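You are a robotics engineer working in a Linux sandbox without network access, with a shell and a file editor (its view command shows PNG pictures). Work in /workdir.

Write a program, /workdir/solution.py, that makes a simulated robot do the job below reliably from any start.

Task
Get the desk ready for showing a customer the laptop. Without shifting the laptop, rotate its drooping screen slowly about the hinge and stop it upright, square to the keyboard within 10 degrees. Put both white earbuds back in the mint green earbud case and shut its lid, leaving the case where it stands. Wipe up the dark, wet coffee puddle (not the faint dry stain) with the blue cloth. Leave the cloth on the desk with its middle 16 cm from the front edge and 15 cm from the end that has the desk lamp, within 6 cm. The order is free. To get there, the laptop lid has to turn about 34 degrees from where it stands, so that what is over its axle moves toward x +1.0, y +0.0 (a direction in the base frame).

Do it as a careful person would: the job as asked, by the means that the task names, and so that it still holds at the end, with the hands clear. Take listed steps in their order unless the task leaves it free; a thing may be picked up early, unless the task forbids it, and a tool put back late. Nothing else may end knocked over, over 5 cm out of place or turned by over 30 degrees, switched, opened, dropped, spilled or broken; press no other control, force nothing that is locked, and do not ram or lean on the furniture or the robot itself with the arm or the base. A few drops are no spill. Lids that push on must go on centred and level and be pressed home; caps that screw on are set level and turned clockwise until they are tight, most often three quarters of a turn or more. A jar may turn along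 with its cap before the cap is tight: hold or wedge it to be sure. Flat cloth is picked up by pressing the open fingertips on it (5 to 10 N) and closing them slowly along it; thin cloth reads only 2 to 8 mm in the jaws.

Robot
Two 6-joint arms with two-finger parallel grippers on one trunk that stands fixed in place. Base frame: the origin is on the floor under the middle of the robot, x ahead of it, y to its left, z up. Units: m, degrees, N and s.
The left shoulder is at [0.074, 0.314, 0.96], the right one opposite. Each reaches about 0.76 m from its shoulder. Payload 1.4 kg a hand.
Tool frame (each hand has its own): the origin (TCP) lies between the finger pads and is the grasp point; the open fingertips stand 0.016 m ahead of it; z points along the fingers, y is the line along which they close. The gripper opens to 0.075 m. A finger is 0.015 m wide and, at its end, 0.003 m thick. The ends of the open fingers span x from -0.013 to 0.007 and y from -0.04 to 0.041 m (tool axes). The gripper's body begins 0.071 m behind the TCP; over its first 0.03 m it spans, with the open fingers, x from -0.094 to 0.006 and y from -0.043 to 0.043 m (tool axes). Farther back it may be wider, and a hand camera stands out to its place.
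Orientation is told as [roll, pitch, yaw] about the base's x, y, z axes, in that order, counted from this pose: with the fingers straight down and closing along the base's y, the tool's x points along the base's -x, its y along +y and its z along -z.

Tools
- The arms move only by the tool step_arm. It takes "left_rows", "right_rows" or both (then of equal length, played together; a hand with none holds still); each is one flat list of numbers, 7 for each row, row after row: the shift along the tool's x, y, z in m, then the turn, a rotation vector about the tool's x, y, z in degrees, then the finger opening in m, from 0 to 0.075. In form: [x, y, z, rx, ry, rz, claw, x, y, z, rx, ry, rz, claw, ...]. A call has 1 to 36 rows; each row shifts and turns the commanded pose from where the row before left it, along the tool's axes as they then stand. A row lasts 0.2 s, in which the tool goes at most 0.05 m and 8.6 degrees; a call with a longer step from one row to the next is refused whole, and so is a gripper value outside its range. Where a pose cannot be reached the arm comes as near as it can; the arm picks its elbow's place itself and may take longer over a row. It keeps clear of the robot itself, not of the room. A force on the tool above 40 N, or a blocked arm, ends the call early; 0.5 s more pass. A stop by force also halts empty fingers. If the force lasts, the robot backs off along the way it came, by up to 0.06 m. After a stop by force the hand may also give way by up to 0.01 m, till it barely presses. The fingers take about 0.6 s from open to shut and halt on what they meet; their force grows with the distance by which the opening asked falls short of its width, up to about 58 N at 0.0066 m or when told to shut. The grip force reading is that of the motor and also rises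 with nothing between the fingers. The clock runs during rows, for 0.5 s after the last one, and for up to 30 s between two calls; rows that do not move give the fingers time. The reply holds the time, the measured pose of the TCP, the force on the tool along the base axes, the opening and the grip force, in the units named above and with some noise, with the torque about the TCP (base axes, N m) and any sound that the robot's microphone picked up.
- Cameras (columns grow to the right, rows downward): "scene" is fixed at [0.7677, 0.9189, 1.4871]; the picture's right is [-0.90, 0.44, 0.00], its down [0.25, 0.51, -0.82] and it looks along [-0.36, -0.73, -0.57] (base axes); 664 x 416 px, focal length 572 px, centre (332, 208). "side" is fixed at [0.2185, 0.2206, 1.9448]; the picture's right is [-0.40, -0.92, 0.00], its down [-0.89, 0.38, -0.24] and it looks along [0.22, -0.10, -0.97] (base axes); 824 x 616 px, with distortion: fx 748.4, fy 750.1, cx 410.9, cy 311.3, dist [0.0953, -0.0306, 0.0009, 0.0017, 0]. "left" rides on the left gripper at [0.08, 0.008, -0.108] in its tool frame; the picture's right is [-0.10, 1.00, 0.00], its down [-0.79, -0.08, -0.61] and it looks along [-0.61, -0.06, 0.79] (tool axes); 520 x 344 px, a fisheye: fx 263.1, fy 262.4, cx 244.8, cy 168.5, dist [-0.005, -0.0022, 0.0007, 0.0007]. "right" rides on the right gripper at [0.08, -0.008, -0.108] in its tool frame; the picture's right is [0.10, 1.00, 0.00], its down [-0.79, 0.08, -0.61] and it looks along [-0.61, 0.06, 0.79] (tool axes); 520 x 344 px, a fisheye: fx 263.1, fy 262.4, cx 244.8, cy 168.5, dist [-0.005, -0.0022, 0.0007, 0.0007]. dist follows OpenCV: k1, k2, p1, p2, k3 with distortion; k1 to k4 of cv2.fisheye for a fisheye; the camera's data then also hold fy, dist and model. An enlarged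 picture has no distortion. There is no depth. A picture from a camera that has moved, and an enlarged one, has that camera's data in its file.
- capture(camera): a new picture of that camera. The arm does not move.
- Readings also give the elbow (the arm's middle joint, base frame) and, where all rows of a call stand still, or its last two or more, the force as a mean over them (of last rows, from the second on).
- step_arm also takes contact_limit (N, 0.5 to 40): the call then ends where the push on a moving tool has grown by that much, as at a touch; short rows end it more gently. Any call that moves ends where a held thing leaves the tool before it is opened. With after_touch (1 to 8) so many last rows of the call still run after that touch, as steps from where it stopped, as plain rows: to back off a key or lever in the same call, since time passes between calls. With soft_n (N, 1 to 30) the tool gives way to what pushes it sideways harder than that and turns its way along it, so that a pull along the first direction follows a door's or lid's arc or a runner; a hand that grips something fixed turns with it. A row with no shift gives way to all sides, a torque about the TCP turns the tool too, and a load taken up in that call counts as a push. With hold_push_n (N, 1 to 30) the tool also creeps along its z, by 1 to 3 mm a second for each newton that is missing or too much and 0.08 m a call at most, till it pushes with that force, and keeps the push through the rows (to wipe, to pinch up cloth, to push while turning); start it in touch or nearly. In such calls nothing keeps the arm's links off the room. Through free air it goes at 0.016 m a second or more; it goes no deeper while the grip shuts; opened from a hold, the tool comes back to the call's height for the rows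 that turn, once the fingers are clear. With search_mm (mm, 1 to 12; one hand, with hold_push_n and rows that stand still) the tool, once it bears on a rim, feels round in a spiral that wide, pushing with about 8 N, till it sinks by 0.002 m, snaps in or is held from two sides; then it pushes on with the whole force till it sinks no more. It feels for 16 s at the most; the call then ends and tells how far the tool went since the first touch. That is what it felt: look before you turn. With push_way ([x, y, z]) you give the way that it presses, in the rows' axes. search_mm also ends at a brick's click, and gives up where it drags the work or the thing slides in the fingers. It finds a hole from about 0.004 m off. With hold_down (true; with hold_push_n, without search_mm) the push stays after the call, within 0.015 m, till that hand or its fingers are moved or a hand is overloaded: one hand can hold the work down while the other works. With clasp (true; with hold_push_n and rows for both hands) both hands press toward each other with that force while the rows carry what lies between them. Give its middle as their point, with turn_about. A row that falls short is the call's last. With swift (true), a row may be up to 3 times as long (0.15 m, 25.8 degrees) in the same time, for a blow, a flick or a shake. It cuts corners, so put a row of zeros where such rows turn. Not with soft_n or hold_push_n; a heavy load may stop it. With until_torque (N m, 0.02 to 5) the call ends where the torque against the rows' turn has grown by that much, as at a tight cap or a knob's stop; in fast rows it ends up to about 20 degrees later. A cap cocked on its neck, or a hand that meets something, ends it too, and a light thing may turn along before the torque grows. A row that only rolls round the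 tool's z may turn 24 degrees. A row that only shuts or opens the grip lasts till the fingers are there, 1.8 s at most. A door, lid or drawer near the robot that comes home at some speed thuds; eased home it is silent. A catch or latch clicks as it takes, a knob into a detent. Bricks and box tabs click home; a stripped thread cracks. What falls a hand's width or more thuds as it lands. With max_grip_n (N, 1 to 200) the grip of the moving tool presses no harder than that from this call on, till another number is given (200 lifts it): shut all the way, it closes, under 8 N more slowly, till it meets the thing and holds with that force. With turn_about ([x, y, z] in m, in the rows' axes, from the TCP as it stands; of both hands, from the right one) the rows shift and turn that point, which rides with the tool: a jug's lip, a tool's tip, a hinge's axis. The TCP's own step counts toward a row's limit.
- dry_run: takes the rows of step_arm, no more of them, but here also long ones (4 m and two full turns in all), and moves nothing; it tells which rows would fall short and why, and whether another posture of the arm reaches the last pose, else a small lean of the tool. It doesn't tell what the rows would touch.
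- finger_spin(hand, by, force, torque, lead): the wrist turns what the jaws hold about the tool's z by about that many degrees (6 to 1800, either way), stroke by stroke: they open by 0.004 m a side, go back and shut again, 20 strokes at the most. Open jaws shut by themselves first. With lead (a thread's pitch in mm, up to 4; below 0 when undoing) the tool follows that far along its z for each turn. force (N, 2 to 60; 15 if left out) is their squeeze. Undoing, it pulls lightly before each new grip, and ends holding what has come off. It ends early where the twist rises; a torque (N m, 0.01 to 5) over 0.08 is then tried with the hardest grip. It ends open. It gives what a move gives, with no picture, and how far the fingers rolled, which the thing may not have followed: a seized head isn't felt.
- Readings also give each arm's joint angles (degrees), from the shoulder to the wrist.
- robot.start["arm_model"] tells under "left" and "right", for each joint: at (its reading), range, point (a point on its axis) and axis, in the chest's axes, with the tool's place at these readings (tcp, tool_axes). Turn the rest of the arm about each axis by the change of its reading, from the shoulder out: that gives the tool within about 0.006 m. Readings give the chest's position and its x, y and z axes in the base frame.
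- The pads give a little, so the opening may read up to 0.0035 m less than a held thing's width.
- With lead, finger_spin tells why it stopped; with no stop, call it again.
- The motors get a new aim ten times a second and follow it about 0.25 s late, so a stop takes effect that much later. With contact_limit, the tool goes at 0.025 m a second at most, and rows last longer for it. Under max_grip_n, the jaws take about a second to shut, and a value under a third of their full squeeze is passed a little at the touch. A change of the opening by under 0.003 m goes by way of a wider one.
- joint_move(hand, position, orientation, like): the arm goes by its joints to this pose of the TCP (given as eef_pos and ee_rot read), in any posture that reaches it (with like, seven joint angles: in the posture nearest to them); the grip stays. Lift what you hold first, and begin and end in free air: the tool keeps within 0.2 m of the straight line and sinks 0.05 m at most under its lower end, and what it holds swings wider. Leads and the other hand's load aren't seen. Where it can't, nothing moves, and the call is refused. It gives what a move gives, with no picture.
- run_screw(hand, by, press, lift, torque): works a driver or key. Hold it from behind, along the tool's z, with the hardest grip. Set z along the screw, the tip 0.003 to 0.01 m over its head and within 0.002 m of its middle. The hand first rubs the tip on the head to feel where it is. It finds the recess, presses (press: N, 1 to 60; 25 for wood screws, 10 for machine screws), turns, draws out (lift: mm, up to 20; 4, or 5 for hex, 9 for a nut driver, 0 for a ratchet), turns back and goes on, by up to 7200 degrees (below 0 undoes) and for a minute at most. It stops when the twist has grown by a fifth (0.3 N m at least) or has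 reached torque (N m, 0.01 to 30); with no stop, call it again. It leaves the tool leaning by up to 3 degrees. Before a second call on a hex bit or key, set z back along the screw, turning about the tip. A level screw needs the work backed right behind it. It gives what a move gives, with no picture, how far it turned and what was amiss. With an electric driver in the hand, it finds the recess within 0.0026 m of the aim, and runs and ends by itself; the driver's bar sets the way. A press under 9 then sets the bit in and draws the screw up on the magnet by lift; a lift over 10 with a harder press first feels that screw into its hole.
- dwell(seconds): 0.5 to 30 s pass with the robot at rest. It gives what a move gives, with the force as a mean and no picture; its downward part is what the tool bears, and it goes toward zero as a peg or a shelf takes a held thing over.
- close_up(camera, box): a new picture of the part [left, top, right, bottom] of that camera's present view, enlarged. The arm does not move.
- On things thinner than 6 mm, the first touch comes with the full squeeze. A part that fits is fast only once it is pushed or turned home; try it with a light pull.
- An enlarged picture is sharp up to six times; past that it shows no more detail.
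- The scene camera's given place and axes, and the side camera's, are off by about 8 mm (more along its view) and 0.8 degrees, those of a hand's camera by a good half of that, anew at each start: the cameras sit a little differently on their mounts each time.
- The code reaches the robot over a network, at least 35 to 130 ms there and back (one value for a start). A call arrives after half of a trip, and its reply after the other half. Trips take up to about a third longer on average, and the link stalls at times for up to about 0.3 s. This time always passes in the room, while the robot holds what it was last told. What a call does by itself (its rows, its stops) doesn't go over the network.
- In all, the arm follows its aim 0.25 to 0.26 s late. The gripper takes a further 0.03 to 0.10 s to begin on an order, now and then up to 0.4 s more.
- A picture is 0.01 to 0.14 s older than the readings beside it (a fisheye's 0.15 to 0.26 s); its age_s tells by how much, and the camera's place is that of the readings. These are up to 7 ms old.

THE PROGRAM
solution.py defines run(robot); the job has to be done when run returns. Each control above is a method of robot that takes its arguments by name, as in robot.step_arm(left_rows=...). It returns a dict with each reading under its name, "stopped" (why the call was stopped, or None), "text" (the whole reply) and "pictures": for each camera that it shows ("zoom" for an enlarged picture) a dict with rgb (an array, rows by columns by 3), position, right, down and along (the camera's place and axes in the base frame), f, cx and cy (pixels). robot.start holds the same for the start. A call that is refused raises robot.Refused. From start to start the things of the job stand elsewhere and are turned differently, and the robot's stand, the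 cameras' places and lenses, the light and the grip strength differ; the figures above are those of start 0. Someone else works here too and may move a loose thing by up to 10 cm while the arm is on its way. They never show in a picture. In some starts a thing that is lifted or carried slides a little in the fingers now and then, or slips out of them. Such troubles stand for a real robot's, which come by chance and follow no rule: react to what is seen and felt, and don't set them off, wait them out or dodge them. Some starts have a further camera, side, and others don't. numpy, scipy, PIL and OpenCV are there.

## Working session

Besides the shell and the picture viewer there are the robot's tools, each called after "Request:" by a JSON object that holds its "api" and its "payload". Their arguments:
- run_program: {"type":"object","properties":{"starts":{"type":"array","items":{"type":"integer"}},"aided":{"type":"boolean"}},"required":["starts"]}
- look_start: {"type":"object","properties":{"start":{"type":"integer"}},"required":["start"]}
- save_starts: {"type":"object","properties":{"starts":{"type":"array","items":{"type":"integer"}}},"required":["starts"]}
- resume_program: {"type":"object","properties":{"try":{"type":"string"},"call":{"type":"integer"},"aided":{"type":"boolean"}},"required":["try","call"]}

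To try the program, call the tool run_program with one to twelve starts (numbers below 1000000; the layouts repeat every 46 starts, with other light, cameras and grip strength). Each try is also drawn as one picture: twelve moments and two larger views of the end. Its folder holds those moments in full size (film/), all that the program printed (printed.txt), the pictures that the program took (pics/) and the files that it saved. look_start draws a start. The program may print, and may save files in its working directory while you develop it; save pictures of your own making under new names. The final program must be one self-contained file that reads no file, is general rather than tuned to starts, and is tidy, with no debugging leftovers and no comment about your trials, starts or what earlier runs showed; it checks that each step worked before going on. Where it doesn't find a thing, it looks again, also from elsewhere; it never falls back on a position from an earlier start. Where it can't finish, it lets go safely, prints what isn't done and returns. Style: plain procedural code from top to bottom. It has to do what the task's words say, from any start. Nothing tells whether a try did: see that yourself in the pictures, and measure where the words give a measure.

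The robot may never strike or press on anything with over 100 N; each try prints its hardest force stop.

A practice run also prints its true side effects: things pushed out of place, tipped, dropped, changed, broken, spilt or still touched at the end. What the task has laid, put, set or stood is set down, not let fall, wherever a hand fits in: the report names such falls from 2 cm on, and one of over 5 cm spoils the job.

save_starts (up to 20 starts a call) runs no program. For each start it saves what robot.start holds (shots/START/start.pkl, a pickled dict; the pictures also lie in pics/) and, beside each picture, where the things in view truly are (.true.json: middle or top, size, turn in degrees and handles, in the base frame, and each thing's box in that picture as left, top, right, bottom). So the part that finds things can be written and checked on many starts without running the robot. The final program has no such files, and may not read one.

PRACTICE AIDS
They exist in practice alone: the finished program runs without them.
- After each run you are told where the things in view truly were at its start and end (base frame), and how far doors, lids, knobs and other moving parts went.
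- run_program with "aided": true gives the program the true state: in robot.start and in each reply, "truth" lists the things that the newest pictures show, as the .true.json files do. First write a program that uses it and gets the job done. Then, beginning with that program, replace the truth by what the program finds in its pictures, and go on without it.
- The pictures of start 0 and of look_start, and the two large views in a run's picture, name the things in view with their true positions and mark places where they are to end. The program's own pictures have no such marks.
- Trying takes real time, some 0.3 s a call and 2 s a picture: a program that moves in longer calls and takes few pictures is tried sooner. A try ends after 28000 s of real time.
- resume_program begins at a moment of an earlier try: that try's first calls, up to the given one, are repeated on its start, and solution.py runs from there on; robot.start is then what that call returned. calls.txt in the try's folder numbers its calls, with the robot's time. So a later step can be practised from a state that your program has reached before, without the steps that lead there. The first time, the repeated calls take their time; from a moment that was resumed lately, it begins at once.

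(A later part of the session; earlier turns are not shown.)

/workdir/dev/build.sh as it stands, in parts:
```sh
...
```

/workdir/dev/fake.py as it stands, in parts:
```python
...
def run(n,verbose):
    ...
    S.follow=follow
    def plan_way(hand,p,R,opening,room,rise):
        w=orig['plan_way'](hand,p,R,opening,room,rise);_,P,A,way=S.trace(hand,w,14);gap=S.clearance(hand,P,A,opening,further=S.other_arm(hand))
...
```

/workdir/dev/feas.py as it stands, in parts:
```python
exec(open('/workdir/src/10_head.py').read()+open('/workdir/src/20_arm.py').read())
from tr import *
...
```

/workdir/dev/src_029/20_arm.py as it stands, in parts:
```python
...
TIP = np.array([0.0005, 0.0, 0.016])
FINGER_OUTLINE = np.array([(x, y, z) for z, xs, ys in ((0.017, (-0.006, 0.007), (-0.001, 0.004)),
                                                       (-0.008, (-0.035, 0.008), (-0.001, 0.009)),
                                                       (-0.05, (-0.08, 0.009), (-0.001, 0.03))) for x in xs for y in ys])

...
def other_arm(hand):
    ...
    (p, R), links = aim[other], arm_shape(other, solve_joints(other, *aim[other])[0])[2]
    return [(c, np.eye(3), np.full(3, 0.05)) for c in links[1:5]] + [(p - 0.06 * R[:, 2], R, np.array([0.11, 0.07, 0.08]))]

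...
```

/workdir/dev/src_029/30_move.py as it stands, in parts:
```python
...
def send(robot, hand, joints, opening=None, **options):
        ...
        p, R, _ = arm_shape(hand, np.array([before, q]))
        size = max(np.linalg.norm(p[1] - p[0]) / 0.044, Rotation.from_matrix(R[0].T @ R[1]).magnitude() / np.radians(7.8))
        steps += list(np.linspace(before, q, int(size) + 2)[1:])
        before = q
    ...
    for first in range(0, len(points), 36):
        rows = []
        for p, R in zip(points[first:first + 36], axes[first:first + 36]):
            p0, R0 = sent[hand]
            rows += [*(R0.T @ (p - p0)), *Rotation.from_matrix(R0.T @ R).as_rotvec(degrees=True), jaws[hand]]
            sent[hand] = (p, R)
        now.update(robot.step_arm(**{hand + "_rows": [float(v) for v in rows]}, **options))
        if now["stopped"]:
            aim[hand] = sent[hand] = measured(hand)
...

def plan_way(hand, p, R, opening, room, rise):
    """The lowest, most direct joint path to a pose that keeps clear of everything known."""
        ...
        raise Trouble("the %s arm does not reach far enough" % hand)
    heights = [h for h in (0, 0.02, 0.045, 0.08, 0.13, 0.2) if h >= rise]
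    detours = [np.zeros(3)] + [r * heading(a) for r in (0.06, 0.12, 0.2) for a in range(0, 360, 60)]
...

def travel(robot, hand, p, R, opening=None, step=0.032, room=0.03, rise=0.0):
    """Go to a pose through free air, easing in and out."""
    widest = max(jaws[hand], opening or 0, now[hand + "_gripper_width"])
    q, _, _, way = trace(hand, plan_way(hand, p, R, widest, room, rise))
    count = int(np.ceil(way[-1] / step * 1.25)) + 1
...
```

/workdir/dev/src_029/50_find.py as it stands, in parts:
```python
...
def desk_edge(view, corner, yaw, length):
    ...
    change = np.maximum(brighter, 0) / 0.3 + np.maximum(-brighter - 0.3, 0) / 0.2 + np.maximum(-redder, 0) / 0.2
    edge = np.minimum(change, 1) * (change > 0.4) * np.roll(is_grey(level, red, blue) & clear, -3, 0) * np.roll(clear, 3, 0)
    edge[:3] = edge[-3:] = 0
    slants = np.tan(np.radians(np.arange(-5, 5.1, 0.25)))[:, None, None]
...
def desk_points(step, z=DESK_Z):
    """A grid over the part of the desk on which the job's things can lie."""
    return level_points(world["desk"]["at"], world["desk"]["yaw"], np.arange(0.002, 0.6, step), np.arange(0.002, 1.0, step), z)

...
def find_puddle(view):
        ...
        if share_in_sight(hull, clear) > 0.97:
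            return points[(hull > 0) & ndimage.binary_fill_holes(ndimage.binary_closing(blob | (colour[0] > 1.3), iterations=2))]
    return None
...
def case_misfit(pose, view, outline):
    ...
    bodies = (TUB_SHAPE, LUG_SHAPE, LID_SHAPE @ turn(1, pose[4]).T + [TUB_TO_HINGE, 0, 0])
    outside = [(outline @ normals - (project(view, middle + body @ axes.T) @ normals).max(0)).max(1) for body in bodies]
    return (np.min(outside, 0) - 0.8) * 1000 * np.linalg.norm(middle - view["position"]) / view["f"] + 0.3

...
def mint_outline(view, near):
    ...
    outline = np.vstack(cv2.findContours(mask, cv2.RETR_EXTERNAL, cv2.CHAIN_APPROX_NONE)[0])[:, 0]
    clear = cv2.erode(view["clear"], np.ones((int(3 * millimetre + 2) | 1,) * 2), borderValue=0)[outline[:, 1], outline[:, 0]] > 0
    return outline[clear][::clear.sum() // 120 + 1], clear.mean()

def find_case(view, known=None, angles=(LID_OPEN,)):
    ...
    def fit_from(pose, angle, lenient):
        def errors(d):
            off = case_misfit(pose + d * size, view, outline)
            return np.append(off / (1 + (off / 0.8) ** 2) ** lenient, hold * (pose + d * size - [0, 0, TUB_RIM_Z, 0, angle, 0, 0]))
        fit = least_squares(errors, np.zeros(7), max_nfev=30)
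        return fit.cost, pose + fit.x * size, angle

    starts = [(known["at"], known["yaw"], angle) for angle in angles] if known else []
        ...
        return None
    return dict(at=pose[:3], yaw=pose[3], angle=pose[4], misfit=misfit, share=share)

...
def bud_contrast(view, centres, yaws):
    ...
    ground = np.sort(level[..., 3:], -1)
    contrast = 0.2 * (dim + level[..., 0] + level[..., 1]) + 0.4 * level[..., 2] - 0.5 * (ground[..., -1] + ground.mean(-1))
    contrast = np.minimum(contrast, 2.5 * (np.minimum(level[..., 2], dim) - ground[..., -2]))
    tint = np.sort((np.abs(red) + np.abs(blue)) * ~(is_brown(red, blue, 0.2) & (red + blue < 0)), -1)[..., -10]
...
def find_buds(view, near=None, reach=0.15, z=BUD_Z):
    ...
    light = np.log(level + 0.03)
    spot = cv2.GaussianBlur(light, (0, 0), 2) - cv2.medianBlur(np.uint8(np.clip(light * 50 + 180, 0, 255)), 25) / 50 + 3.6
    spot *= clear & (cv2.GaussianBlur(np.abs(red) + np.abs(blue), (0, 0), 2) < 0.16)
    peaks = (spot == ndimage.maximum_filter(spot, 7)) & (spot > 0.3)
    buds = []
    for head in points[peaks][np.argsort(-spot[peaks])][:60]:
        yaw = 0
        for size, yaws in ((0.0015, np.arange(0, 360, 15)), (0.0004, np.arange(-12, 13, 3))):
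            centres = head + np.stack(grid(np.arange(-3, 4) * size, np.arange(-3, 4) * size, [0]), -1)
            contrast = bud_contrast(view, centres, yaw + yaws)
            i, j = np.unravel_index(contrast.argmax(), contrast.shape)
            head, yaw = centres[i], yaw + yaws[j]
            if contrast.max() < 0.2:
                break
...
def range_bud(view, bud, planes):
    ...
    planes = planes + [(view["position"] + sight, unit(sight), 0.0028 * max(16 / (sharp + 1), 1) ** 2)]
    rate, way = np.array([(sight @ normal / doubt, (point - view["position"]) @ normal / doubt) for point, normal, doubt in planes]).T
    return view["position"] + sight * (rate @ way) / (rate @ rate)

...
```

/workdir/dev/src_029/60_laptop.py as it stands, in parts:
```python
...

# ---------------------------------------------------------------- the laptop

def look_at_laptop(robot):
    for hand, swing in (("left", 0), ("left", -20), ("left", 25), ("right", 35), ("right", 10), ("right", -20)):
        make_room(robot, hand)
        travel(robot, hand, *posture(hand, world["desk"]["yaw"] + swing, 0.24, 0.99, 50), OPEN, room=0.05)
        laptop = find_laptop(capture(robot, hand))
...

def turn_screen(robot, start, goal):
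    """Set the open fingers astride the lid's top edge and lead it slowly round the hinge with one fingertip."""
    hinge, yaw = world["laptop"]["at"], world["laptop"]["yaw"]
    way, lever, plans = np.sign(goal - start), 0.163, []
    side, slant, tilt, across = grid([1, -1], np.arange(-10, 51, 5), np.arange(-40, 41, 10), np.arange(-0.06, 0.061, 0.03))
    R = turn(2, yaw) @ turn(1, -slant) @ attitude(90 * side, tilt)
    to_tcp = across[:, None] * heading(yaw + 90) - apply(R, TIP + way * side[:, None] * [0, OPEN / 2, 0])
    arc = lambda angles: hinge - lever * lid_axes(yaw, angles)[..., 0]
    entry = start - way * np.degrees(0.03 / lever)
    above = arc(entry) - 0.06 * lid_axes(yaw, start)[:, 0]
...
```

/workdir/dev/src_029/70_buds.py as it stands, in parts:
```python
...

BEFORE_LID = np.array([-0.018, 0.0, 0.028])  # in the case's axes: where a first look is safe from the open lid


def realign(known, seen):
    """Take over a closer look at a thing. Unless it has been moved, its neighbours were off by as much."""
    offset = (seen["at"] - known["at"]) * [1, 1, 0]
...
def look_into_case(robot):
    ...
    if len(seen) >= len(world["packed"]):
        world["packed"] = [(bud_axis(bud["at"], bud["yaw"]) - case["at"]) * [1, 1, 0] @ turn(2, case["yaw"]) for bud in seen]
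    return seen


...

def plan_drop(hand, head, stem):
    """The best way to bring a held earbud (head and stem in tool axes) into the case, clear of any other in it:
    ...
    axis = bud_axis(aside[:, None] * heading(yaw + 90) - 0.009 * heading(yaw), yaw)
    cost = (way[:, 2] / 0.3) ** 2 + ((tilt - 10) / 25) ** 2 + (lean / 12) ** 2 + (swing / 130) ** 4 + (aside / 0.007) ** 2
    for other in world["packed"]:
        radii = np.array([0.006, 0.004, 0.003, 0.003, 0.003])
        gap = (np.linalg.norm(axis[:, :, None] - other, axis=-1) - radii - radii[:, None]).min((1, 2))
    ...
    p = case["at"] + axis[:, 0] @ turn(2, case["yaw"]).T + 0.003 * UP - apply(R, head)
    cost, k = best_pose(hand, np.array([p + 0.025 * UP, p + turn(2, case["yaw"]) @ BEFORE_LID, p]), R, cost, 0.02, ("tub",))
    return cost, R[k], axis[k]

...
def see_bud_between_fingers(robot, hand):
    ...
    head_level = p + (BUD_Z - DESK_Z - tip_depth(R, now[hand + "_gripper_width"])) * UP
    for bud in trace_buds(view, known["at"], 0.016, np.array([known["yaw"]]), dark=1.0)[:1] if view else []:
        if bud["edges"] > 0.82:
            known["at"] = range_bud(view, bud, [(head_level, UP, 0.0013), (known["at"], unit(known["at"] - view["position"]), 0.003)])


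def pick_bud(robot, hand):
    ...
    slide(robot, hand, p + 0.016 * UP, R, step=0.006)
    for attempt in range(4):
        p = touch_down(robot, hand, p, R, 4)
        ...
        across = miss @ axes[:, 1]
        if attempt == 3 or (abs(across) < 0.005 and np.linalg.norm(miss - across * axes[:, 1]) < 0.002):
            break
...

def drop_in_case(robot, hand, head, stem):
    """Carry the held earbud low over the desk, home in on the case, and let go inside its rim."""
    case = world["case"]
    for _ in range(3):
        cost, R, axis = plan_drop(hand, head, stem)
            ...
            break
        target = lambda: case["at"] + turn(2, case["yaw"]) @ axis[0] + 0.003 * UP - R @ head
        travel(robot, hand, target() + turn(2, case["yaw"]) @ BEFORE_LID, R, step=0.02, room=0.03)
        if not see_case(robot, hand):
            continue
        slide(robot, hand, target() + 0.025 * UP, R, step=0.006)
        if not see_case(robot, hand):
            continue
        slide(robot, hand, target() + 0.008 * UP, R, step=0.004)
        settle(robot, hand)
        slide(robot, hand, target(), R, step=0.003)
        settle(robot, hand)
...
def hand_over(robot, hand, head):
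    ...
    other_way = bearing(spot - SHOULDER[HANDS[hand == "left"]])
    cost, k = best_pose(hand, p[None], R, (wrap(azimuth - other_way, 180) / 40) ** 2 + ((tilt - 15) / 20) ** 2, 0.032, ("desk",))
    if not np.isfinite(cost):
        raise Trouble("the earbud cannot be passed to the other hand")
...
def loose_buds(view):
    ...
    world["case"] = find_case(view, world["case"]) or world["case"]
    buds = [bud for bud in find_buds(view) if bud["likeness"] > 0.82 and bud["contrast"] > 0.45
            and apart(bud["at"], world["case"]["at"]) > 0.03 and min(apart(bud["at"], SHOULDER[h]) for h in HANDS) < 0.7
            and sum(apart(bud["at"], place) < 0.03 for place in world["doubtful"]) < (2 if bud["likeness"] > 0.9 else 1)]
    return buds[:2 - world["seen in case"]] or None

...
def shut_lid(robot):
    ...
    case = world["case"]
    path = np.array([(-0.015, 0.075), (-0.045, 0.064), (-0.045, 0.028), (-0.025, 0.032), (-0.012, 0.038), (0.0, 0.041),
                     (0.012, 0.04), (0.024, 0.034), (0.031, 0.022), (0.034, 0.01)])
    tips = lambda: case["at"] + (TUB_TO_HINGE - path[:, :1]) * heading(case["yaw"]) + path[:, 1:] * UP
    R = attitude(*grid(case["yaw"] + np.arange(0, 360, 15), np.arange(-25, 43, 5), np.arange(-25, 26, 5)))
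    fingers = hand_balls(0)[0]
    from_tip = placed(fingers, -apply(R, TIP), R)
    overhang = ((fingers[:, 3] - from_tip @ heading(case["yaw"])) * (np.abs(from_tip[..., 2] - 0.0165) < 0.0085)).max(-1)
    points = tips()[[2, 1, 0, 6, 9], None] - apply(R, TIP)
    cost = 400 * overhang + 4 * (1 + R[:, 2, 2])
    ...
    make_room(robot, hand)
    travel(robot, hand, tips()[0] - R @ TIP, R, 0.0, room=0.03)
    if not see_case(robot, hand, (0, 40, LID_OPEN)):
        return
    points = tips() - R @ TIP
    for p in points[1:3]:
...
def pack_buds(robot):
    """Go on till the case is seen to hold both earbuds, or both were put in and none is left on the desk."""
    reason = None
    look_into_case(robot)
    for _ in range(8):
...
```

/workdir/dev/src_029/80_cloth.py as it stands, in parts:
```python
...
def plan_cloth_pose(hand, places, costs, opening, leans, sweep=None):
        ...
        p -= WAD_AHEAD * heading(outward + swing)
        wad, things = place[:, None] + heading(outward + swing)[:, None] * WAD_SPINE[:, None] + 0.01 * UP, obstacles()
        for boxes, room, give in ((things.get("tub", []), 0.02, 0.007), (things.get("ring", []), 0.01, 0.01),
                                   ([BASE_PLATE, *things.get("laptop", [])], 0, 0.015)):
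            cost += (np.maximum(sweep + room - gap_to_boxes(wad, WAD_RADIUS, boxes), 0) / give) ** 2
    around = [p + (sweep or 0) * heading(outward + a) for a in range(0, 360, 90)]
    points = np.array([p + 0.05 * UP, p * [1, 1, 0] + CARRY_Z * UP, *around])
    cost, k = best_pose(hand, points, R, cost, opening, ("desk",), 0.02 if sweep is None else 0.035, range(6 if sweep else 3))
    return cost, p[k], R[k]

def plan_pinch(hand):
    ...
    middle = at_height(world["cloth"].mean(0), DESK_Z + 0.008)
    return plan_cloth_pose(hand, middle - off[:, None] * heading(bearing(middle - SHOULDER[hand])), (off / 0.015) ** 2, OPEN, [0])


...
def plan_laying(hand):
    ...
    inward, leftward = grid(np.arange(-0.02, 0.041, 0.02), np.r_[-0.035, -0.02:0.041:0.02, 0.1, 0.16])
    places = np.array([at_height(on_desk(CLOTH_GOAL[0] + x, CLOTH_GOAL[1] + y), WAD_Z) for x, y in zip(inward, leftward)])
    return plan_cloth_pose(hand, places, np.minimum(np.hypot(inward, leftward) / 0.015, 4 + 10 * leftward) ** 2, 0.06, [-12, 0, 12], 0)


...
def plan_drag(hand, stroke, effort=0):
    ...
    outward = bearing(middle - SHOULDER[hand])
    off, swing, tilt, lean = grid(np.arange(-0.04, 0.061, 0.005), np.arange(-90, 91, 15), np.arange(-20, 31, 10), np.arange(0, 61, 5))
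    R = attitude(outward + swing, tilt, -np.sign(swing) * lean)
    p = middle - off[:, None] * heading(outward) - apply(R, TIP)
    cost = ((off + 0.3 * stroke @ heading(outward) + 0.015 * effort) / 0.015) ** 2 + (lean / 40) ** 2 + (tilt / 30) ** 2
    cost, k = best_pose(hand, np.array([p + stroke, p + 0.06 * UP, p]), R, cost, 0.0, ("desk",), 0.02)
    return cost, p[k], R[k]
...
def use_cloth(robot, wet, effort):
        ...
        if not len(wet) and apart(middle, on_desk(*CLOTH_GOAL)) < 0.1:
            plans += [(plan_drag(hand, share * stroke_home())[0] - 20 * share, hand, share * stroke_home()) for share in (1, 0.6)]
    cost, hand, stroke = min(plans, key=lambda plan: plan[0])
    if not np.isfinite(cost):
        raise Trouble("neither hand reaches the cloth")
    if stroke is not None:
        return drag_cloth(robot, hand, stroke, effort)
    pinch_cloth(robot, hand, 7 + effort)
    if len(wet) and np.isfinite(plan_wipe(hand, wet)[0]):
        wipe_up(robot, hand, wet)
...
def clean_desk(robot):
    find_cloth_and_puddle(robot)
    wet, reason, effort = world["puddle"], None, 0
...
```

```bash
cd /workdir; cat dev/ed.py; cat > dev/tidy1.py <<'EOF'
import os
os.chdir('/workdir/src')
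def sub(f,a,b):
    s=open(f).read(); assert s.count(a)==1,(f,a,s.count(a)); open(f,'w').write(s.replace(a,b))

# ---- 20_arm
sub('20_arm.py','''FINGER_OUTLINE = np.array([(x, y, z) for z, xs, ys in ((0.017, (-0.006, 0.007), (-0.001, 0.004)),
                                                       (-0.008, (-0.035, 0.008), (-0.001, 0.009)),
                                                       (-0.05, (-0.08, 0.009), (-0.001, 0.03))) for x in xs for y in ys])''',
'''FINGER_SECTIONS = ((0.017, (-0.006, 0.007), (-0.001, 0.004)),
                   (-0.008, (-0.035, 0.008), (-0.001, 0.009)),
                   (-0.05, (-0.08, 0.009), (-0.001, 0.03)))
FINGER_OUTLINE = np.array([(x, y, z) for z, xs, ys in FINGER_SECTIONS for x in xs for y in ys])''')
sub('20_arm.py','''    return [(c, np.eye(3), np.full(3, 0.05)) for c in links[1:5]] + [(p - 0.06 * R[:, 2], R, np.array([0.11, 0.07, 0.08]))]''',
'''    gripper = (p - 0.06 * R[:, 2], R, np.array([0.11, 0.07, 0.08]))
    return [(link, np.eye(3), np.full(3, 0.05)) for link in links[1:5]] + [gripper]''')

# ---- 30_move
sub('30_move.py','''        size = max(np.linalg.norm(p[1] - p[0]) / 0.044, Rotation.from_matrix(R[0].T @ R[1]).magnitude() / np.radians(7.8))
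''','''        twist = np.degrees(Rotation.from_matrix(R[0].T @ R[1]).magnitude())
        size = max(np.linalg.norm(p[1] - p[0]) / 0.044, twist / 7.8)
''')
sub('30_move.py','''        rows = []
        for p, R in zip(points[first:first + 36], axes[first:first + 36]):
            p0, R0 = sent[hand]
            rows += [*(R0.T @ (p - p0)), *Rotation.from_matrix(R0.T @ R).as_rotvec(degrees=True), jaws[hand]]
            sent[hand] = (p, R)
        now.update(robot.step_arm(**{hand + "_rows": [float(v) for v in rows]}, **options))
''','''        rows, (p0, R0) = [], sent[hand]
        for p, R in zip(points[first:first + 36], axes[first:first + 36]):
            rows += [*(R0.T @ (p - p0)), *Rotation.from_matrix(R0.T @ R).as_rotvec(degrees=True), jaws[hand]]
            p0, R0 = p, R
        now.update(robot.step_arm(**{hand + "_rows": [float(v) for v in rows]}, **options))
        sent[hand] = (p0, R0)
''')
sub('30_move.py','def plan_way(hand, p, R, opening, room, rise):','def plan_way(hand, p, R, opening, room):')
sub('30_move.py','    heights = [h for h in (0, 0.02, 0.045, 0.08, 0.13, 0.2) if h >= rise]','    heights = (0, 0.02, 0.045, 0.08, 0.13, 0.2)')
sub('30_move.py',', room=0.03, rise=0.0):',', room=0.03):')
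sub('30_move.py','widest, room, rise))','widest, room))')

# ---- 50_find
sub('50_find.py','''    edge = np.minimum(change, 1) * (change > 0.4) * np.roll(is_grey(level, red, blue) & clear, -3, 0) * np.roll(clear, 3, 0)
''','''    desk_within = np.roll(is_grey(level, red, blue) & clear, -3, 0)
    edge = np.minimum(change, 1) * (change > 0.4) * desk_within * np.roll(clear, 3, 0)
''')
sub('50_find.py','''    return level_points(world["desk"]["at"], world["desk"]["yaw"], np.arange(0.002, 0.6, step), np.arange(0.002, 1.0, step), z)''',
'''    desk = world["desk"]
    return level_points(desk["at"], desk["yaw"], np.arange(0.002, 0.6, step), np.arange(0.002, 1.0, step), z)''')
sub('50_find.py','''            return points[(hull > 0) & ndimage.binary_fill_holes(ndimage.binary_closing(blob | (colour[0] > 1.3), iterations=2))]''',
'''            with_glints = ndimage.binary_closing(blob | (colour[0] > 1.3), iterations=2)
            return points[(hull > 0) & ndimage.binary_fill_holes(with_glints)]''')
sub('50_find.py','''    outside = [(outline @ normals - (project(view, middle + body @ axes.T) @ normals).max(0)).max(1) for body in bodies]
''','''    extents = [(project(view, middle + body @ axes.T) @ normals).max(0) for body in bodies]
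    outside = [(outline @ normals - extent).max(1) for extent in extents]
''')
sub('50_find.py','''    clear = cv2.erode(view["clear"], np.ones((int(3 * millimetre + 2) | 1,) * 2), borderValue=0)[outline[:, 1], outline[:, 0]] > 0
''','''    margin = np.ones((int(3 * millimetre + 2) | 1,) * 2)
    clear = cv2.erode(view["clear"], margin, borderValue=0)[outline[:, 1], outline[:, 0]] > 0
''')
sub('50_find.py','''            off = case_misfit(pose + d * size, view, outline)
            return np.append(off / (1 + (off / 0.8) ** 2) ** lenient, hold * (pose + d * size - [0, 0, TUB_RIM_Z, 0, angle, 0, 0]))
''','''            off = case_misfit(pose + d * size, view, outline)
            unusual = pose + d * size - [0, 0, TUB_RIM_Z, 0, angle, 0, 0]
            return np.append(off / (1 + (off / 0.8) ** 2) ** lenient, hold * unusual)

''')
sub('50_find.py','angle=pose[4], misfit=misfit, share=share)','angle=pose[4])')
sub('50_find.py','''    contrast = 0.2 * (dim + level[..., 0] + level[..., 1]) + 0.4 * level[..., 2] - 0.5 * (ground[..., -1] + ground.mean(-1))
    contrast = np.minimum(contrast, 2.5''','''    body = 0.2 * (dim + level[..., 0] + level[..., 1]) + 0.4 * level[..., 2]
    contrast = body - 0.5 * (ground[..., -1] + ground.mean(-1))
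    contrast = np.minimum(contrast, 2.5''')
sub('50_find.py','''    spot = cv2.GaussianBlur(light, (0, 0), 2) - cv2.medianBlur(np.uint8(np.clip(light * 50 + 180, 0, 255)), 25) / 50 + 3.6
''','''    ground = cv2.medianBlur(np.uint8(np.clip(light * 50 + 180, 0, 255)), 25) / 50 - 3.6
    spot = cv2.GaussianBlur(light, (0, 0), 2) - ground
''')
sub('50_find.py','''    rate, way = np.array([(sight @ normal / doubt, (point - view["position"]) @ normal / doubt) for point, normal, doubt in planes]).T
''','''    rate = np.array([sight @ normal / doubt for _, normal, doubt in planes])
    way = np.array([(point - view["position"]) @ normal / doubt for point, normal, doubt in planes])
''')

# ---- 60_laptop
sub('60_laptop.py','''    side, slant, tilt, across = grid([1, -1], np.arange(-10, 51, 5), np.arange(-40, 41, 10), np.arange(-0.06, 0.061, 0.03))
''','''    side, slant, tilt, across = grid([1, -1], np.arange(-10, 51, 5), np.arange(-40, 41, 10),
                                     np.arange(-0.06, 0.061, 0.03))
''')
sub('60_laptop.py','''def turn_screen(robot, start, goal):''','''def on_lid(angles):
    """Where a fingertip bears on the laptop's lid, at some of its angles."""
    return world["laptop"]["at"] - LID_LEVER * lid_axes(world["laptop"]["yaw"], angles)[..., 0]


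def turn_screen(robot, start, goal):''')
sub('60_laptop.py','''    arc = lambda angles: hinge - lever * lid_axes(yaw, angles)[..., 0]
''','')
sub('60_laptop.py','way, lever, plans = np.sign(goal - start), 0.163, []','way, plans = np.sign(goal - start), []')
sub('60_laptop.py','0.03 / lever','0.03 / LID_LEVER')
sub('60_laptop.py','''- the laptop

''','''- the laptop

LID_LEVER = 0.163


''')
s=open('60_laptop.py').read().replace(' arc(',' on_lid(');open('60_laptop.py','w').write(s)

# ---- 70_buds
sub('70_buds.py','''        world["packed"] = [(bud_axis(bud["at"], bud["yaw"]) - case["at"]) * [1, 1, 0] @ turn(2, case["yaw"]) for bud in seen]
    return seen
''','''        axes = [bud_axis(bud["at"], bud["yaw"]) for bud in seen]
        world["packed"] = [(axis - case["at"]) * [1, 1, 0] @ turn(2, case["yaw"]) for axis in axes]
''')
sub('70_buds.py','''    cost = (way[:, 2] / 0.3) ** 2 + ((tilt - 10) / 25) ** 2 + (lean / 12) ** 2 + (swing / 130) ** 4 + (aside / 0.007) ** 2
''','''    cost = (way[:, 2] / 0.3) ** 2 + ((tilt - 10) / 25) ** 2 + (lean / 12) ** 2
    cost += (swing / 130) ** 4 + (aside / 0.007) ** 2
''')
sub('70_buds.py','''    cost, k = best_pose(hand, np.array([p + 0.025 * UP, p + turn(2, case["yaw"]) @ BEFORE_LID, p]), R, cost, 0.02, ("tub",))
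''','''    points = np.array([p + 0.025 * UP, p + turn(2, case["yaw"]) @ BEFORE_LID, p])
    cost, k = best_pose(hand, points, R, cost, 0.02, ("tub",))
''')
sub('70_buds.py','''    for bud in trace_buds(view, known["at"], 0.016, np.array([known["yaw"]]), dark=1.0)[:1] if view else []:
        if bud["edges"] > 0.82:
            known["at"] = range_bud(view, bud, [(head_level, UP, 0.0013), (known["at"], unit(known["at"] - view["position"]), 0.003)])
''','''    found = trace_buds(view, known["at"], 0.016, np.array([known["yaw"]]), dark=1.0) if view else []
    if found and found[0]["edges"] > 0.82:
        planes = [(head_level, UP, 0.0013), (known["at"], unit(known["at"] - view["position"]), 0.003)]
        known["at"] = range_bud(view, found[0], planes)
''')
sub('70_buds.py','    for attempt in range(4):','    for landings_left in (3, 2, 1, 0):')
sub('70_buds.py','        if attempt == 3 or (abs','        if not landings_left or (abs')
sub('70_buds.py','''def drop_in_case(robot, hand, head, stem):
    """Carry the held earbud low over the desk, home in on the case, and let go inside its rim."""
    case = world["case"]
''','''def over_case(offset):
    """A point given in the case's axes, from the middle of its rim."""
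    return world["case"]["at"] + offset @ turn(2, world["case"]["yaw"]).T


def put_in_case(robot, hand, head, stem):
    """Carry the held earbud low over the desk, home in on the case, and let go inside its rim."""
''')
sub('70_buds.py','''        target = lambda: case["at"] + turn(2, case["yaw"]) @ axis[0] + 0.003 * UP - R @ head
        travel(robot, hand, target() + turn(2, case["yaw"]) @ BEFORE_LID, R, step=0.02, room=0.03)
''','''        spot, to_tcp = axis[0] + 0.003 * UP, -R @ head
        travel(robot, hand, over_case(spot + BEFORE_LID) + to_tcp, R, step=0.02, room=0.03)
''')
sub('70_buds.py','target() + 0.025 * UP, R','over_case(spot + 0.025 * UP) + to_tcp, R')
sub('70_buds.py','target() + 0.008 * UP, R','over_case(spot + 0.008 * UP) + to_tcp, R')
sub('70_buds.py','hand, target(), R','hand, over_case(spot) + to_tcp, R')
sub('70_buds.py','        drop_in_case(robot','        put_in_case(robot')
sub('70_buds.py','''    cost, k = best_pose(hand, p[None], R, (wrap(azimuth - other_way, 180) / 40) ** 2 + ((tilt - 15) / 20) ** 2, 0.032, ("desk",))
''','''    cost = (wrap(azimuth - other_way, 180) / 40) ** 2 + ((tilt - 15) / 20) ** 2
    cost, k = best_pose(hand, p[None], R, cost, 0.032, ("desk",))
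''')
sub('70_buds.py','''    buds = [bud for bud in find_buds(view) if bud["likeness"] > 0.82 and bud["contrast"] > 0.45
            and apart(bud["at"], world["case"]["at"]) > 0.03 and min(apart(bud["at"], SHOULDER[h]) for h in HANDS) < 0.7
            and sum(apart(bud["at"], place) < 0.03 for place in world["doubtful"]) < (2 if bud["likeness"] > 0.9 else 1)]
''','''    buds = []
    for bud in find_buds(view):
        plain = bud["likeness"] > 0.82 and bud["contrast"] > 0.45
        loose = apart(bud["at"], world["case"]["at"]) > 0.03
        in_reach = min(apart(bud["at"], SHOULDER[hand]) for hand in HANDS) < 0.7
        vain_looks = sum(apart(bud["at"], place) < 0.03 for place in world["doubtful"])
        if plain and loose and in_reach and vain_looks < (2 if bud["likeness"] > 0.9 else 1):
            buds.append(bud)
''')
sub('70_buds.py','''    path = np.array([(-0.015, 0.075), (-0.045, 0.064), (-0.045, 0.028), (-0.025, 0.032), (-0.012, 0.038), (0.0, 0.041),
                     (0.012, 0.04), (0.024, 0.034), (0.031, 0.022), (0.034, 0.01)])
    tips = lambda: case["at"] + (TUB_TO_HINGE - path[:, :1]) * heading(case["yaw"]) + path[:, 1:] * UP
''','')
sub('70_buds.py','''is safe from the open lid
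''','''is safe from the open lid
LID_SWEEP = np.array([(TUB_TO_HINGE + behind_hinge, 0.0, height) for behind_hinge, height in (
    (0.015, 0.075), (0.045, 0.064), (0.045, 0.028), (0.025, 0.032), (0.012, 0.038), (0.0, 0.041), (-0.012, 0.04),
    (-0.024, 0.034), (-0.031, 0.022), (-0.034, 0.01))])
''')
sub('70_buds.py','''    overhang = ((fingers[:, 3] - from_tip @ heading(case["yaw"])) * (np.abs(from_tip[..., 2] - 0.0165) < 0.0085)).max(-1)
    points = tips()[[2, 1, 0, 6, 9], None]''','''    at_lid_edge = np.abs(from_tip[..., 2] - 0.0165) < 0.0085
    overhang = ((fingers[:, 3] - from_tip @ heading(case["yaw"])) * at_lid_edge).max(-1)
    points = over_case(LID_SWEEP)[[2, 1, 0, 6, 9], None]''')
sub('70_buds.py','tips()[0] - R @ TIP','over_case(LID_SWEEP[0]) - R @ TIP')
sub('70_buds.py','points = tips() - R @ TIP','points = over_case(LID_SWEEP) - R @ TIP')

# ---- 80_cloth
sub('80_cloth.py','''        for boxes, room, give in ((things.get("tub", []), 0.02, 0.007), (things.get("ring", []), 0.01, 0.01),
                                   ([BASE_PLATE, *things.get("laptop", [])], 0, 0.015)):
''','''        for boxes, room, give in ((things.get("tub", []), 0.02, 0.007),
                                  (things.get("ring", []), 0.01, 0.01),
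                                  ([BASE_PLATE, *things.get("laptop", [])], 0, 0.015)):
''')
sub('80_cloth.py','''        wad, things = place[:, None] + heading(outward + swing)[:, None] * WAD_SPINE[:, None] + 0.01 * UP, obstacles()
''','''        wad = place[:, None] + heading(outward + swing)[:, None] * WAD_SPINE[:, None] + 0.01 * UP
        things = obstacles()
''')
sub('80_cloth.py','''    cost, k = best_pose(hand, points, R, cost, opening, ("desk",), 0.02 if sweep is None else 0.035, range(6 if sweep else 3))
''','''    room = 0.02 if sweep is None else 0.035
    cost, k = best_pose(hand, points, R, cost, opening, ("desk",), room, range(6 if sweep else 3))
''')
sub('80_cloth.py','''    return plan_cloth_pose(hand, middle - off[:, None] * heading(bearing(middle - SHOULDER[hand])), (off / 0.015) ** 2, OPEN, [0])
''','''    places = middle - off[:, None] * heading(bearing(middle - SHOULDER[hand]))
    return plan_cloth_pose(hand, places, (off / 0.015) ** 2, OPEN, [0])
''')
sub('80_cloth.py','''    places = np.array([at_height(on_desk(CLOTH_GOAL[0] + x, CLOTH_GOAL[1] + y), WAD_Z) for x, y in zip(inward, leftward)])
    return plan_cloth_pose(hand, places, np.minimum(np.hypot(inward, leftward) / 0.015, 4 + 10 * leftward) ** 2, 0.06, [-12, 0, 12], 0)
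''','''    places = np.array([at_height(on_desk(*spot), WAD_Z) for spot in np.column_stack([inward, leftward]) + CLOTH_GOAL])
    costs = np.minimum(np.hypot(inward, leftward) / 0.015, 4 + 10 * leftward) ** 2
    return plan_cloth_pose(hand, places, costs, 0.06, [-12, 0, 12], 0)
''')
sub('80_cloth.py','''    off, swing, tilt, lean = grid(np.arange(-0.04, 0.061, 0.005), np.arange(-90, 91, 15), np.arange(-20, 31, 10), np.arange(0, 61, 5))
''','''    off, swing, tilt, lean = grid(np.arange(-0.04, 0.061, 0.005), np.arange(-90, 91, 15), np.arange(-20, 31, 10),
                                  np.arange(0, 61, 5))
''')
sub('80_cloth.py','''    cost = ((off + 0.3 * stroke @ heading(outward) + 0.015 * effort) / 0.015) ** 2 + (lean / 40) ** 2 + (tilt / 30) ** 2
''','''    best_off = -0.3 * stroke @ heading(outward) - 0.015 * effort
    cost = ((off - best_off) / 0.015) ** 2 + (lean / 40) ** 2 + (tilt / 30) ** 2
''')
sub('80_cloth.py','''            plans += [(plan_drag(hand, share * stroke_home())[0] - 20 * share, hand, share * stroke_home()) for share in (1, 0.6)]
''','''            for share in (1, 0.6):
                stroke = share * stroke_home()
                plans.append((plan_drag(hand, stroke)[0] - 20 * share, hand, stroke))
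''')
sub('80_cloth.py','''    raise Trouble("%.0f cm2 of coffee show and the cloth lies %.0f cm off its place (%s)" % (0.04 * len(wet), 100 * off, reason))
''','''    raise Trouble("%.0f cm2 of coffee show and the cloth lies %.0f cm off its place: %s"
                  % (0.04 * len(wet), 100 * off, reason))
''')
sub('80_cloth.py','''    if stroke is not None:
        return drag_cloth(robot, hand, stroke, effort)
''','''    if stroke is not None:
        drag_cloth(robot, hand, stroke, effort)
        return
''')
sub('80_cloth.py','wet, reason, effort = world["puddle"], None, 0','wet, reason, effort = world["puddle"], "more tries did not help", 0')
sub('70_buds.py','    reason = None\n','    reason = "more tries did not help"\n')
EOF
python3 dev/tidy1.py && sed -i 's/plan_drop/plan_release/g' src/70_buds.py && sed -i 's/drop_in_case/put_in_case/g' dev/devlib.py dev/fake.py dev/e_d.py && sed -i 's/,room,rise)/,room)/g' dev/fake.py && dev/build.sh; awk 'length>120{print FILENAME":"FNR": "length}' src/*.py; python3 -m pyflakes solution.py; python3 -m pycodestyle --max-line-length=120 solution.py | head
```

```text
def sub(f,a,b):
    f='/workdir/'+f;s=open(f).read();assert s.count(a)==1,(f,a,s.count(a));open(f,'w').write(s.replace(a,b))
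undefined: []
unused: []
1799 solution.py
python3.13: No module named pyflakes
python3.13: No module named pycodestyle
```

```bash
cd /workdir/dev; head -20 off.py; nproc; (for i in 0 1 2 3; do python3 fake.py $(seq $i 4 45) > /tmp/fake$i.txt 2>&1 & done; wait); cat /tmp/fake?.txt | sort -n | cut -c1-220
```

```text
# offline harness: from off import * ; S = the solution's library
import sys,types,glob,numpy as np,cv2
sys.path.insert(0,'/workdir/dev')
from tr import *
np.set_printoptions(precision=4,suppress=True,linewidth=200)
S=types.ModuleType('S');exec(compile(''.join(open(f).read() for f in sorted(glob.glob('/workdir/src/*.py')))+open('/workdir/dev/devlib.py').read(),'S','exec'),S.__dict__)
def reset():
    for d in(S.now,S.aim,S.sent,S.jaws,S.world,S.mount,S.lenses,S.camera_in_hand): d.clear()
def load(s,cams=('side','scene','left','right')):
    reset();st=start(s);S.begin(types.SimpleNamespace(start=st));S.note_cameras(st['pictures'])
    return {c:S.read_picture(c,st['pictures'][c]) for c in cams},S.true_world(truth(s)),truth(s)
def sheet(ims,cols,out='/workdir/view/a.png',w=None):
    if w: ims=[cv2.resize(i,(w,int(w*i.shape[0]/i.shape[1])),interpolation=cv2.INTER_AREA if i.shape[1]>w else cv2.INTER_CUBIC) for i in ims]
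    h=max(i.shape[0] for i in ims);w=max(i.shape[1] for i in ims)
    ims=[np.pad(i,((0,h-i.shape[0]),(0,w-i.shape[1]),(0,0))) for i in ims]
    while len(ims)%cols: ims.append(np.zeros_like(ims[0]))
    cv2.imwrite(out,np.vstack([np.hstack(ims[i:i+cols]) for i in range(0,len(ims),cols)])[:,:,::-1])
def label(im,t): im=np.ascontiguousarray(im);cv2.putText(im,str(t),(4,20),0,0.6,(255,255,0),2);return im
def outline(im,mask,c=(255,0,0)):
    im=np.ascontiguousarray(im).copy();cv2.drawContours(im,cv2.findContours(mask.astype(np.uint8),cv2.RETR_LIST,cv2.CHAIN_APPROX_NONE)[0],-1,c,1);return im
2
0 end 3 t 313 cpu 17 gap 10 slide/put_in_case l lid-fing slack -0.8 travel/pick_bud DRAG r az -69 tilt -0 lean 45 off 30 len 80 cost 1.4
1 end 3 t 336 cpu 17 gap 12 slide/put_in_case l lid-fing slack 0.1 travel/pick_bud DRAG r az 113 tilt -0 lean -40 off 10 len 40 cost 1.0
2 end 3 t 317 cpu 19 gap 12 slide/put_in_case l desk-fing slack -0.9 travel/pick_bud DRAG r az 113 tilt -0 lean -40 off 10 len 40 cost 1.0
3 end 3 t 303 cpu 14 gap 6 slide/pinch_cloth r lid-body slack -0.7 travel/pick_bud DRAG r az -73 tilt -0 lean 45 off 20 len 60 cost 1.3
4 end 3 t 309 cpu 17 gap 12 slide/put_in_case l desk-fing slack -0.9 travel/pick_bud DRAG r az 113 tilt -0 lean -40 off 10 len 40 cost 1.0
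5 end 40 t 306 cpu 8 gap 12 slide/put_in_case r desk-fing slack -1.0 travel/overlook DRAG r az -73 tilt -0 lean 45 off 20 len 60 cost 1.3
6 end 3 t 318 cpu 17 gap 11 slide/put_in_case r desk-fing slack -1.0 travel/put_in_case DRAG r az -69 tilt -0 lean 45 off 30 len 80 cost 1.7
7 end 31 t 287 cpu 10 gap 2 travel/look_at_laptop l shoulder-body slack 2.9 travel/park
8 end 3 t 327 cpu 19 gap 11 slide/put_in_case l desk-fing slack -0.9 travel/pick_bud DRAG r az -67 tilt -0 lean 40 off 10 len 40 cost 1.0
9 end 3 t 309 cpu 11 gap 12 slide/put_in_case l desk-fing slack -0.5 travel/park DRAG r az 113 tilt -0 lean -40 off 10 len 40 cost 1.0
10 end 3 t 297 cpu 15 gap 12 slide/put_in_case l desk-fing slack -0.8 travel/pick_bud
11 end 3 t 283 cpu 13 gap 12 slide/put_in_case r desk-fing slack -0.9 travel/park
12 end 3 t 308 cpu 9 gap 12 slide/put_in_case r desk-fing slack -0.8 travel/overlook DRAG r az 113 tilt -0 lean -40 off 10 len 40 cost 1.0
13 end 3 t 323 cpu 14 gap 7 travel/put_in_case l plate-body slack -0.6 travel/pick_bud DRAG r az 113 tilt -0 lean -40 off 10 len 40 cost 1.0
14 end 3 t 317 cpu 17 gap 12 slide/put_in_case l desk-fing slack -0.0 travel/pick_bud DRAG r az 113 tilt -0 lean -40 off 10 len 40 cost 1.0 LACK 7 gaps 113 13 14 pick_bud
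15 end 21 t 276 cpu 7 gap 2 travel/look_at_laptop l shoulder-body slack 3.7 travel/park
16 end 3 t 291 cpu 8 gap 12 slide/put_in_case r desk-fing slack 5.1 slide/pinch_cloth DRAG r az 113 tilt -0 lean -40 off 10 len 40 cost 1.0
17 end 3 t 293 cpu 22 gap 12 slide/put_in_case r desk-fing slack -0.7 travel/put_in_case
18 end 27 t 309 cpu 18 gap 11 slide/put_in_case l desk-fing slack -0.8 travel/pick_bud DRAG r az 100 tilt 10 lean -54 off 35 len 100 cost 3.3
19 end 3 t 331 cpu 12 gap 12 slide/put_in_case r desk-fing slack -0.5 travel/pick_bud DRAG r az 113 tilt -0 lean -40 off 10 len 40 cost 1.0
20 end 3 t 315 cpu 10 gap 11 slide/put_in_case l desk-fing slack 1.6 slide/put_in_case DRAG r az 116 tilt -0 lean -40 off 20 len 60 cost 1.0
21 end 3 t 324 cpu 38 gap 6 slide/put_in_case l lid-body slack -1.0 travel/come_over_cloth DRAG l az 50 tilt 10 lean -44 off 10 len 30 cost 1.4
22 end 3 t 307 cpu 20 gap 11 slide/put_in_case l lid-fing slack -0.6 travel/pick_bud DRAG r az 113 tilt -0 lean -40 off 10 len 40 cost 1.0
23 end 3 t 314 cpu 13 gap 13 slide/put_in_case r desk-fing slack 0.5 travel/pick_bud DRAG r az 113 tilt -0 lean -40 off 10 len 40 cost 1.0
24 end 3 t 279 cpu 7 gap 10 travel/get_ready l screen-body slack -0.8 travel/overlook
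25 end 3 t 306 cpu 34 gap 12 slide/put_in_case l desk-fing slack -1.0 travel/come_over_cloth DRAG l az 65 tilt -0 lean -40 off 15 len 50 cost 1.0
26 end 3 t 323 cpu 20 gap 7 slide/put_in_case l lid-fing slack -0.9 travel/pick_bud DRAG r az 113 tilt -0 lean -40 off 10 len 40 cost 1.0
27 end 18 t 318 cpu 33 gap 7 slide/put_in_case l lid-fing slack -0.9 travel/come_over_cloth DRAG l az 67 tilt 10 lean -44 off 35 len 90 cost 1.7
28 end 3 t 276 cpu 18 gap 5 travel/put_in_case l plate-body slack -0.8 travel/come_over_cloth
29 end 3 t 255 cpu 8 gap 7 slide/pinch_cloth r lid-body slack -0.6 travel/pick_bud
30 end 3 t 295 cpu 9 gap 12 slide/put_in_case r desk-fing slack 5.1 slide/pinch_cloth DRAG r az 113 tilt -0 lean -40 off 10 len 40 cost 1.0
31 end 3 t 268 cpu 13 gap 12 slide/put_in_case l desk-fing slack 6.1 slide/wipe
32 end 3 t 318 cpu 33 gap 12 slide/put_in_case l desk-fing slack -0.9 travel/come_over_cloth DRAG l az 65 tilt -0 lean -40 off 15 len 50 cost 1.0
33 end 3 t 290 cpu 8 gap 12 slide/put_in_case r desk-fing slack 5.0 travel/pick_bud DRAG r az 113 tilt -0 lean -40 off 10 len 40 cost 1.0
34 end 20 t 308 cpu 14 gap 10 slide/put_in_case l desk-fing slack -0.4 travel/pick_bud DRAG r az 96 tilt 10 lean -49 off 25 len 80 cost 1.7
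35 end 3 t 278 cpu 20 gap 11 slide/put_in_case l lid-fing slack -0.9 travel/pick_bud LACK 3 gaps 113 29 30 pick_bud
36 end 3 t 294 cpu 31 gap 11 slide/put_in_case l desk-fing slack -0.9 travel/come_over_cloth DRAG l az 65 tilt -0 lean -40 off 15 len 50 cost 1.0 LACK 4 gaps 113 28 28 pick_bud
37 end 3 t 310 cpu 15 gap 12 slide/put_in_case l desk-fing slack -0.9 travel/come_over_cloth DRAG l az 65 tilt -0 lean -40 off 15 len 50 cost 1.0
38 end 3 t 297 cpu 9 gap 12 slide/put_in_case r desk-fing slack 0.4 travel/overlook DRAG r az 113 tilt -0 lean -40 off 10 len 40 cost 1.0
39 end 3 t 294 cpu 16 gap 12 slide/put_in_case l desk-fing slack -0.9 travel/pick_bud
40 end 3 t 303 cpu 9 gap 5 slide/pick_bud l ring-fing slack -1.0 travel/overlook DRAG r az 113 tilt -0 lean -40 off 10 len 40 cost 1.0
41 end 3 t 312 cpu 5 gap 11 slide/put_in_case r desk-fing slack -0.9 travel/put_in_case DRAG r az 113 tilt -0 lean -40 off 10 len 40 cost 1.0
42 end 21 t 297 cpu 10 gap -0 travel/pick_bud r plate-body slack 3.7 travel/park
43 end 3 t 291 cpu 9 gap 12 slide/put_in_case r desk-fing slack 0.4 travel/pick_bud DRAG r az -69 tilt -0 lean 45 off 30 len 80 cost 1.4
44 end 3 t 335 cpu 15 gap 12 slide/put_in_case l desk-fing slack -0.9 travel/come_over_cloth DRAG l az 65 tilt -0 lean -40 off 15 len 50 cost 1.0
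45 end 3 t 295 cpu 4 gap 12 slide/put_in_case r desk-fing slack 1.4 travel/pick_bud DRAG r az -54 tilt 10 lean 49 off 25 len 80 cost 2.0
```

```bash
cd /workdir; dev/build.sh; cp solution.py dev/final_030.py
```

```text
undefined: []
unused: []
1799 solution.py
```

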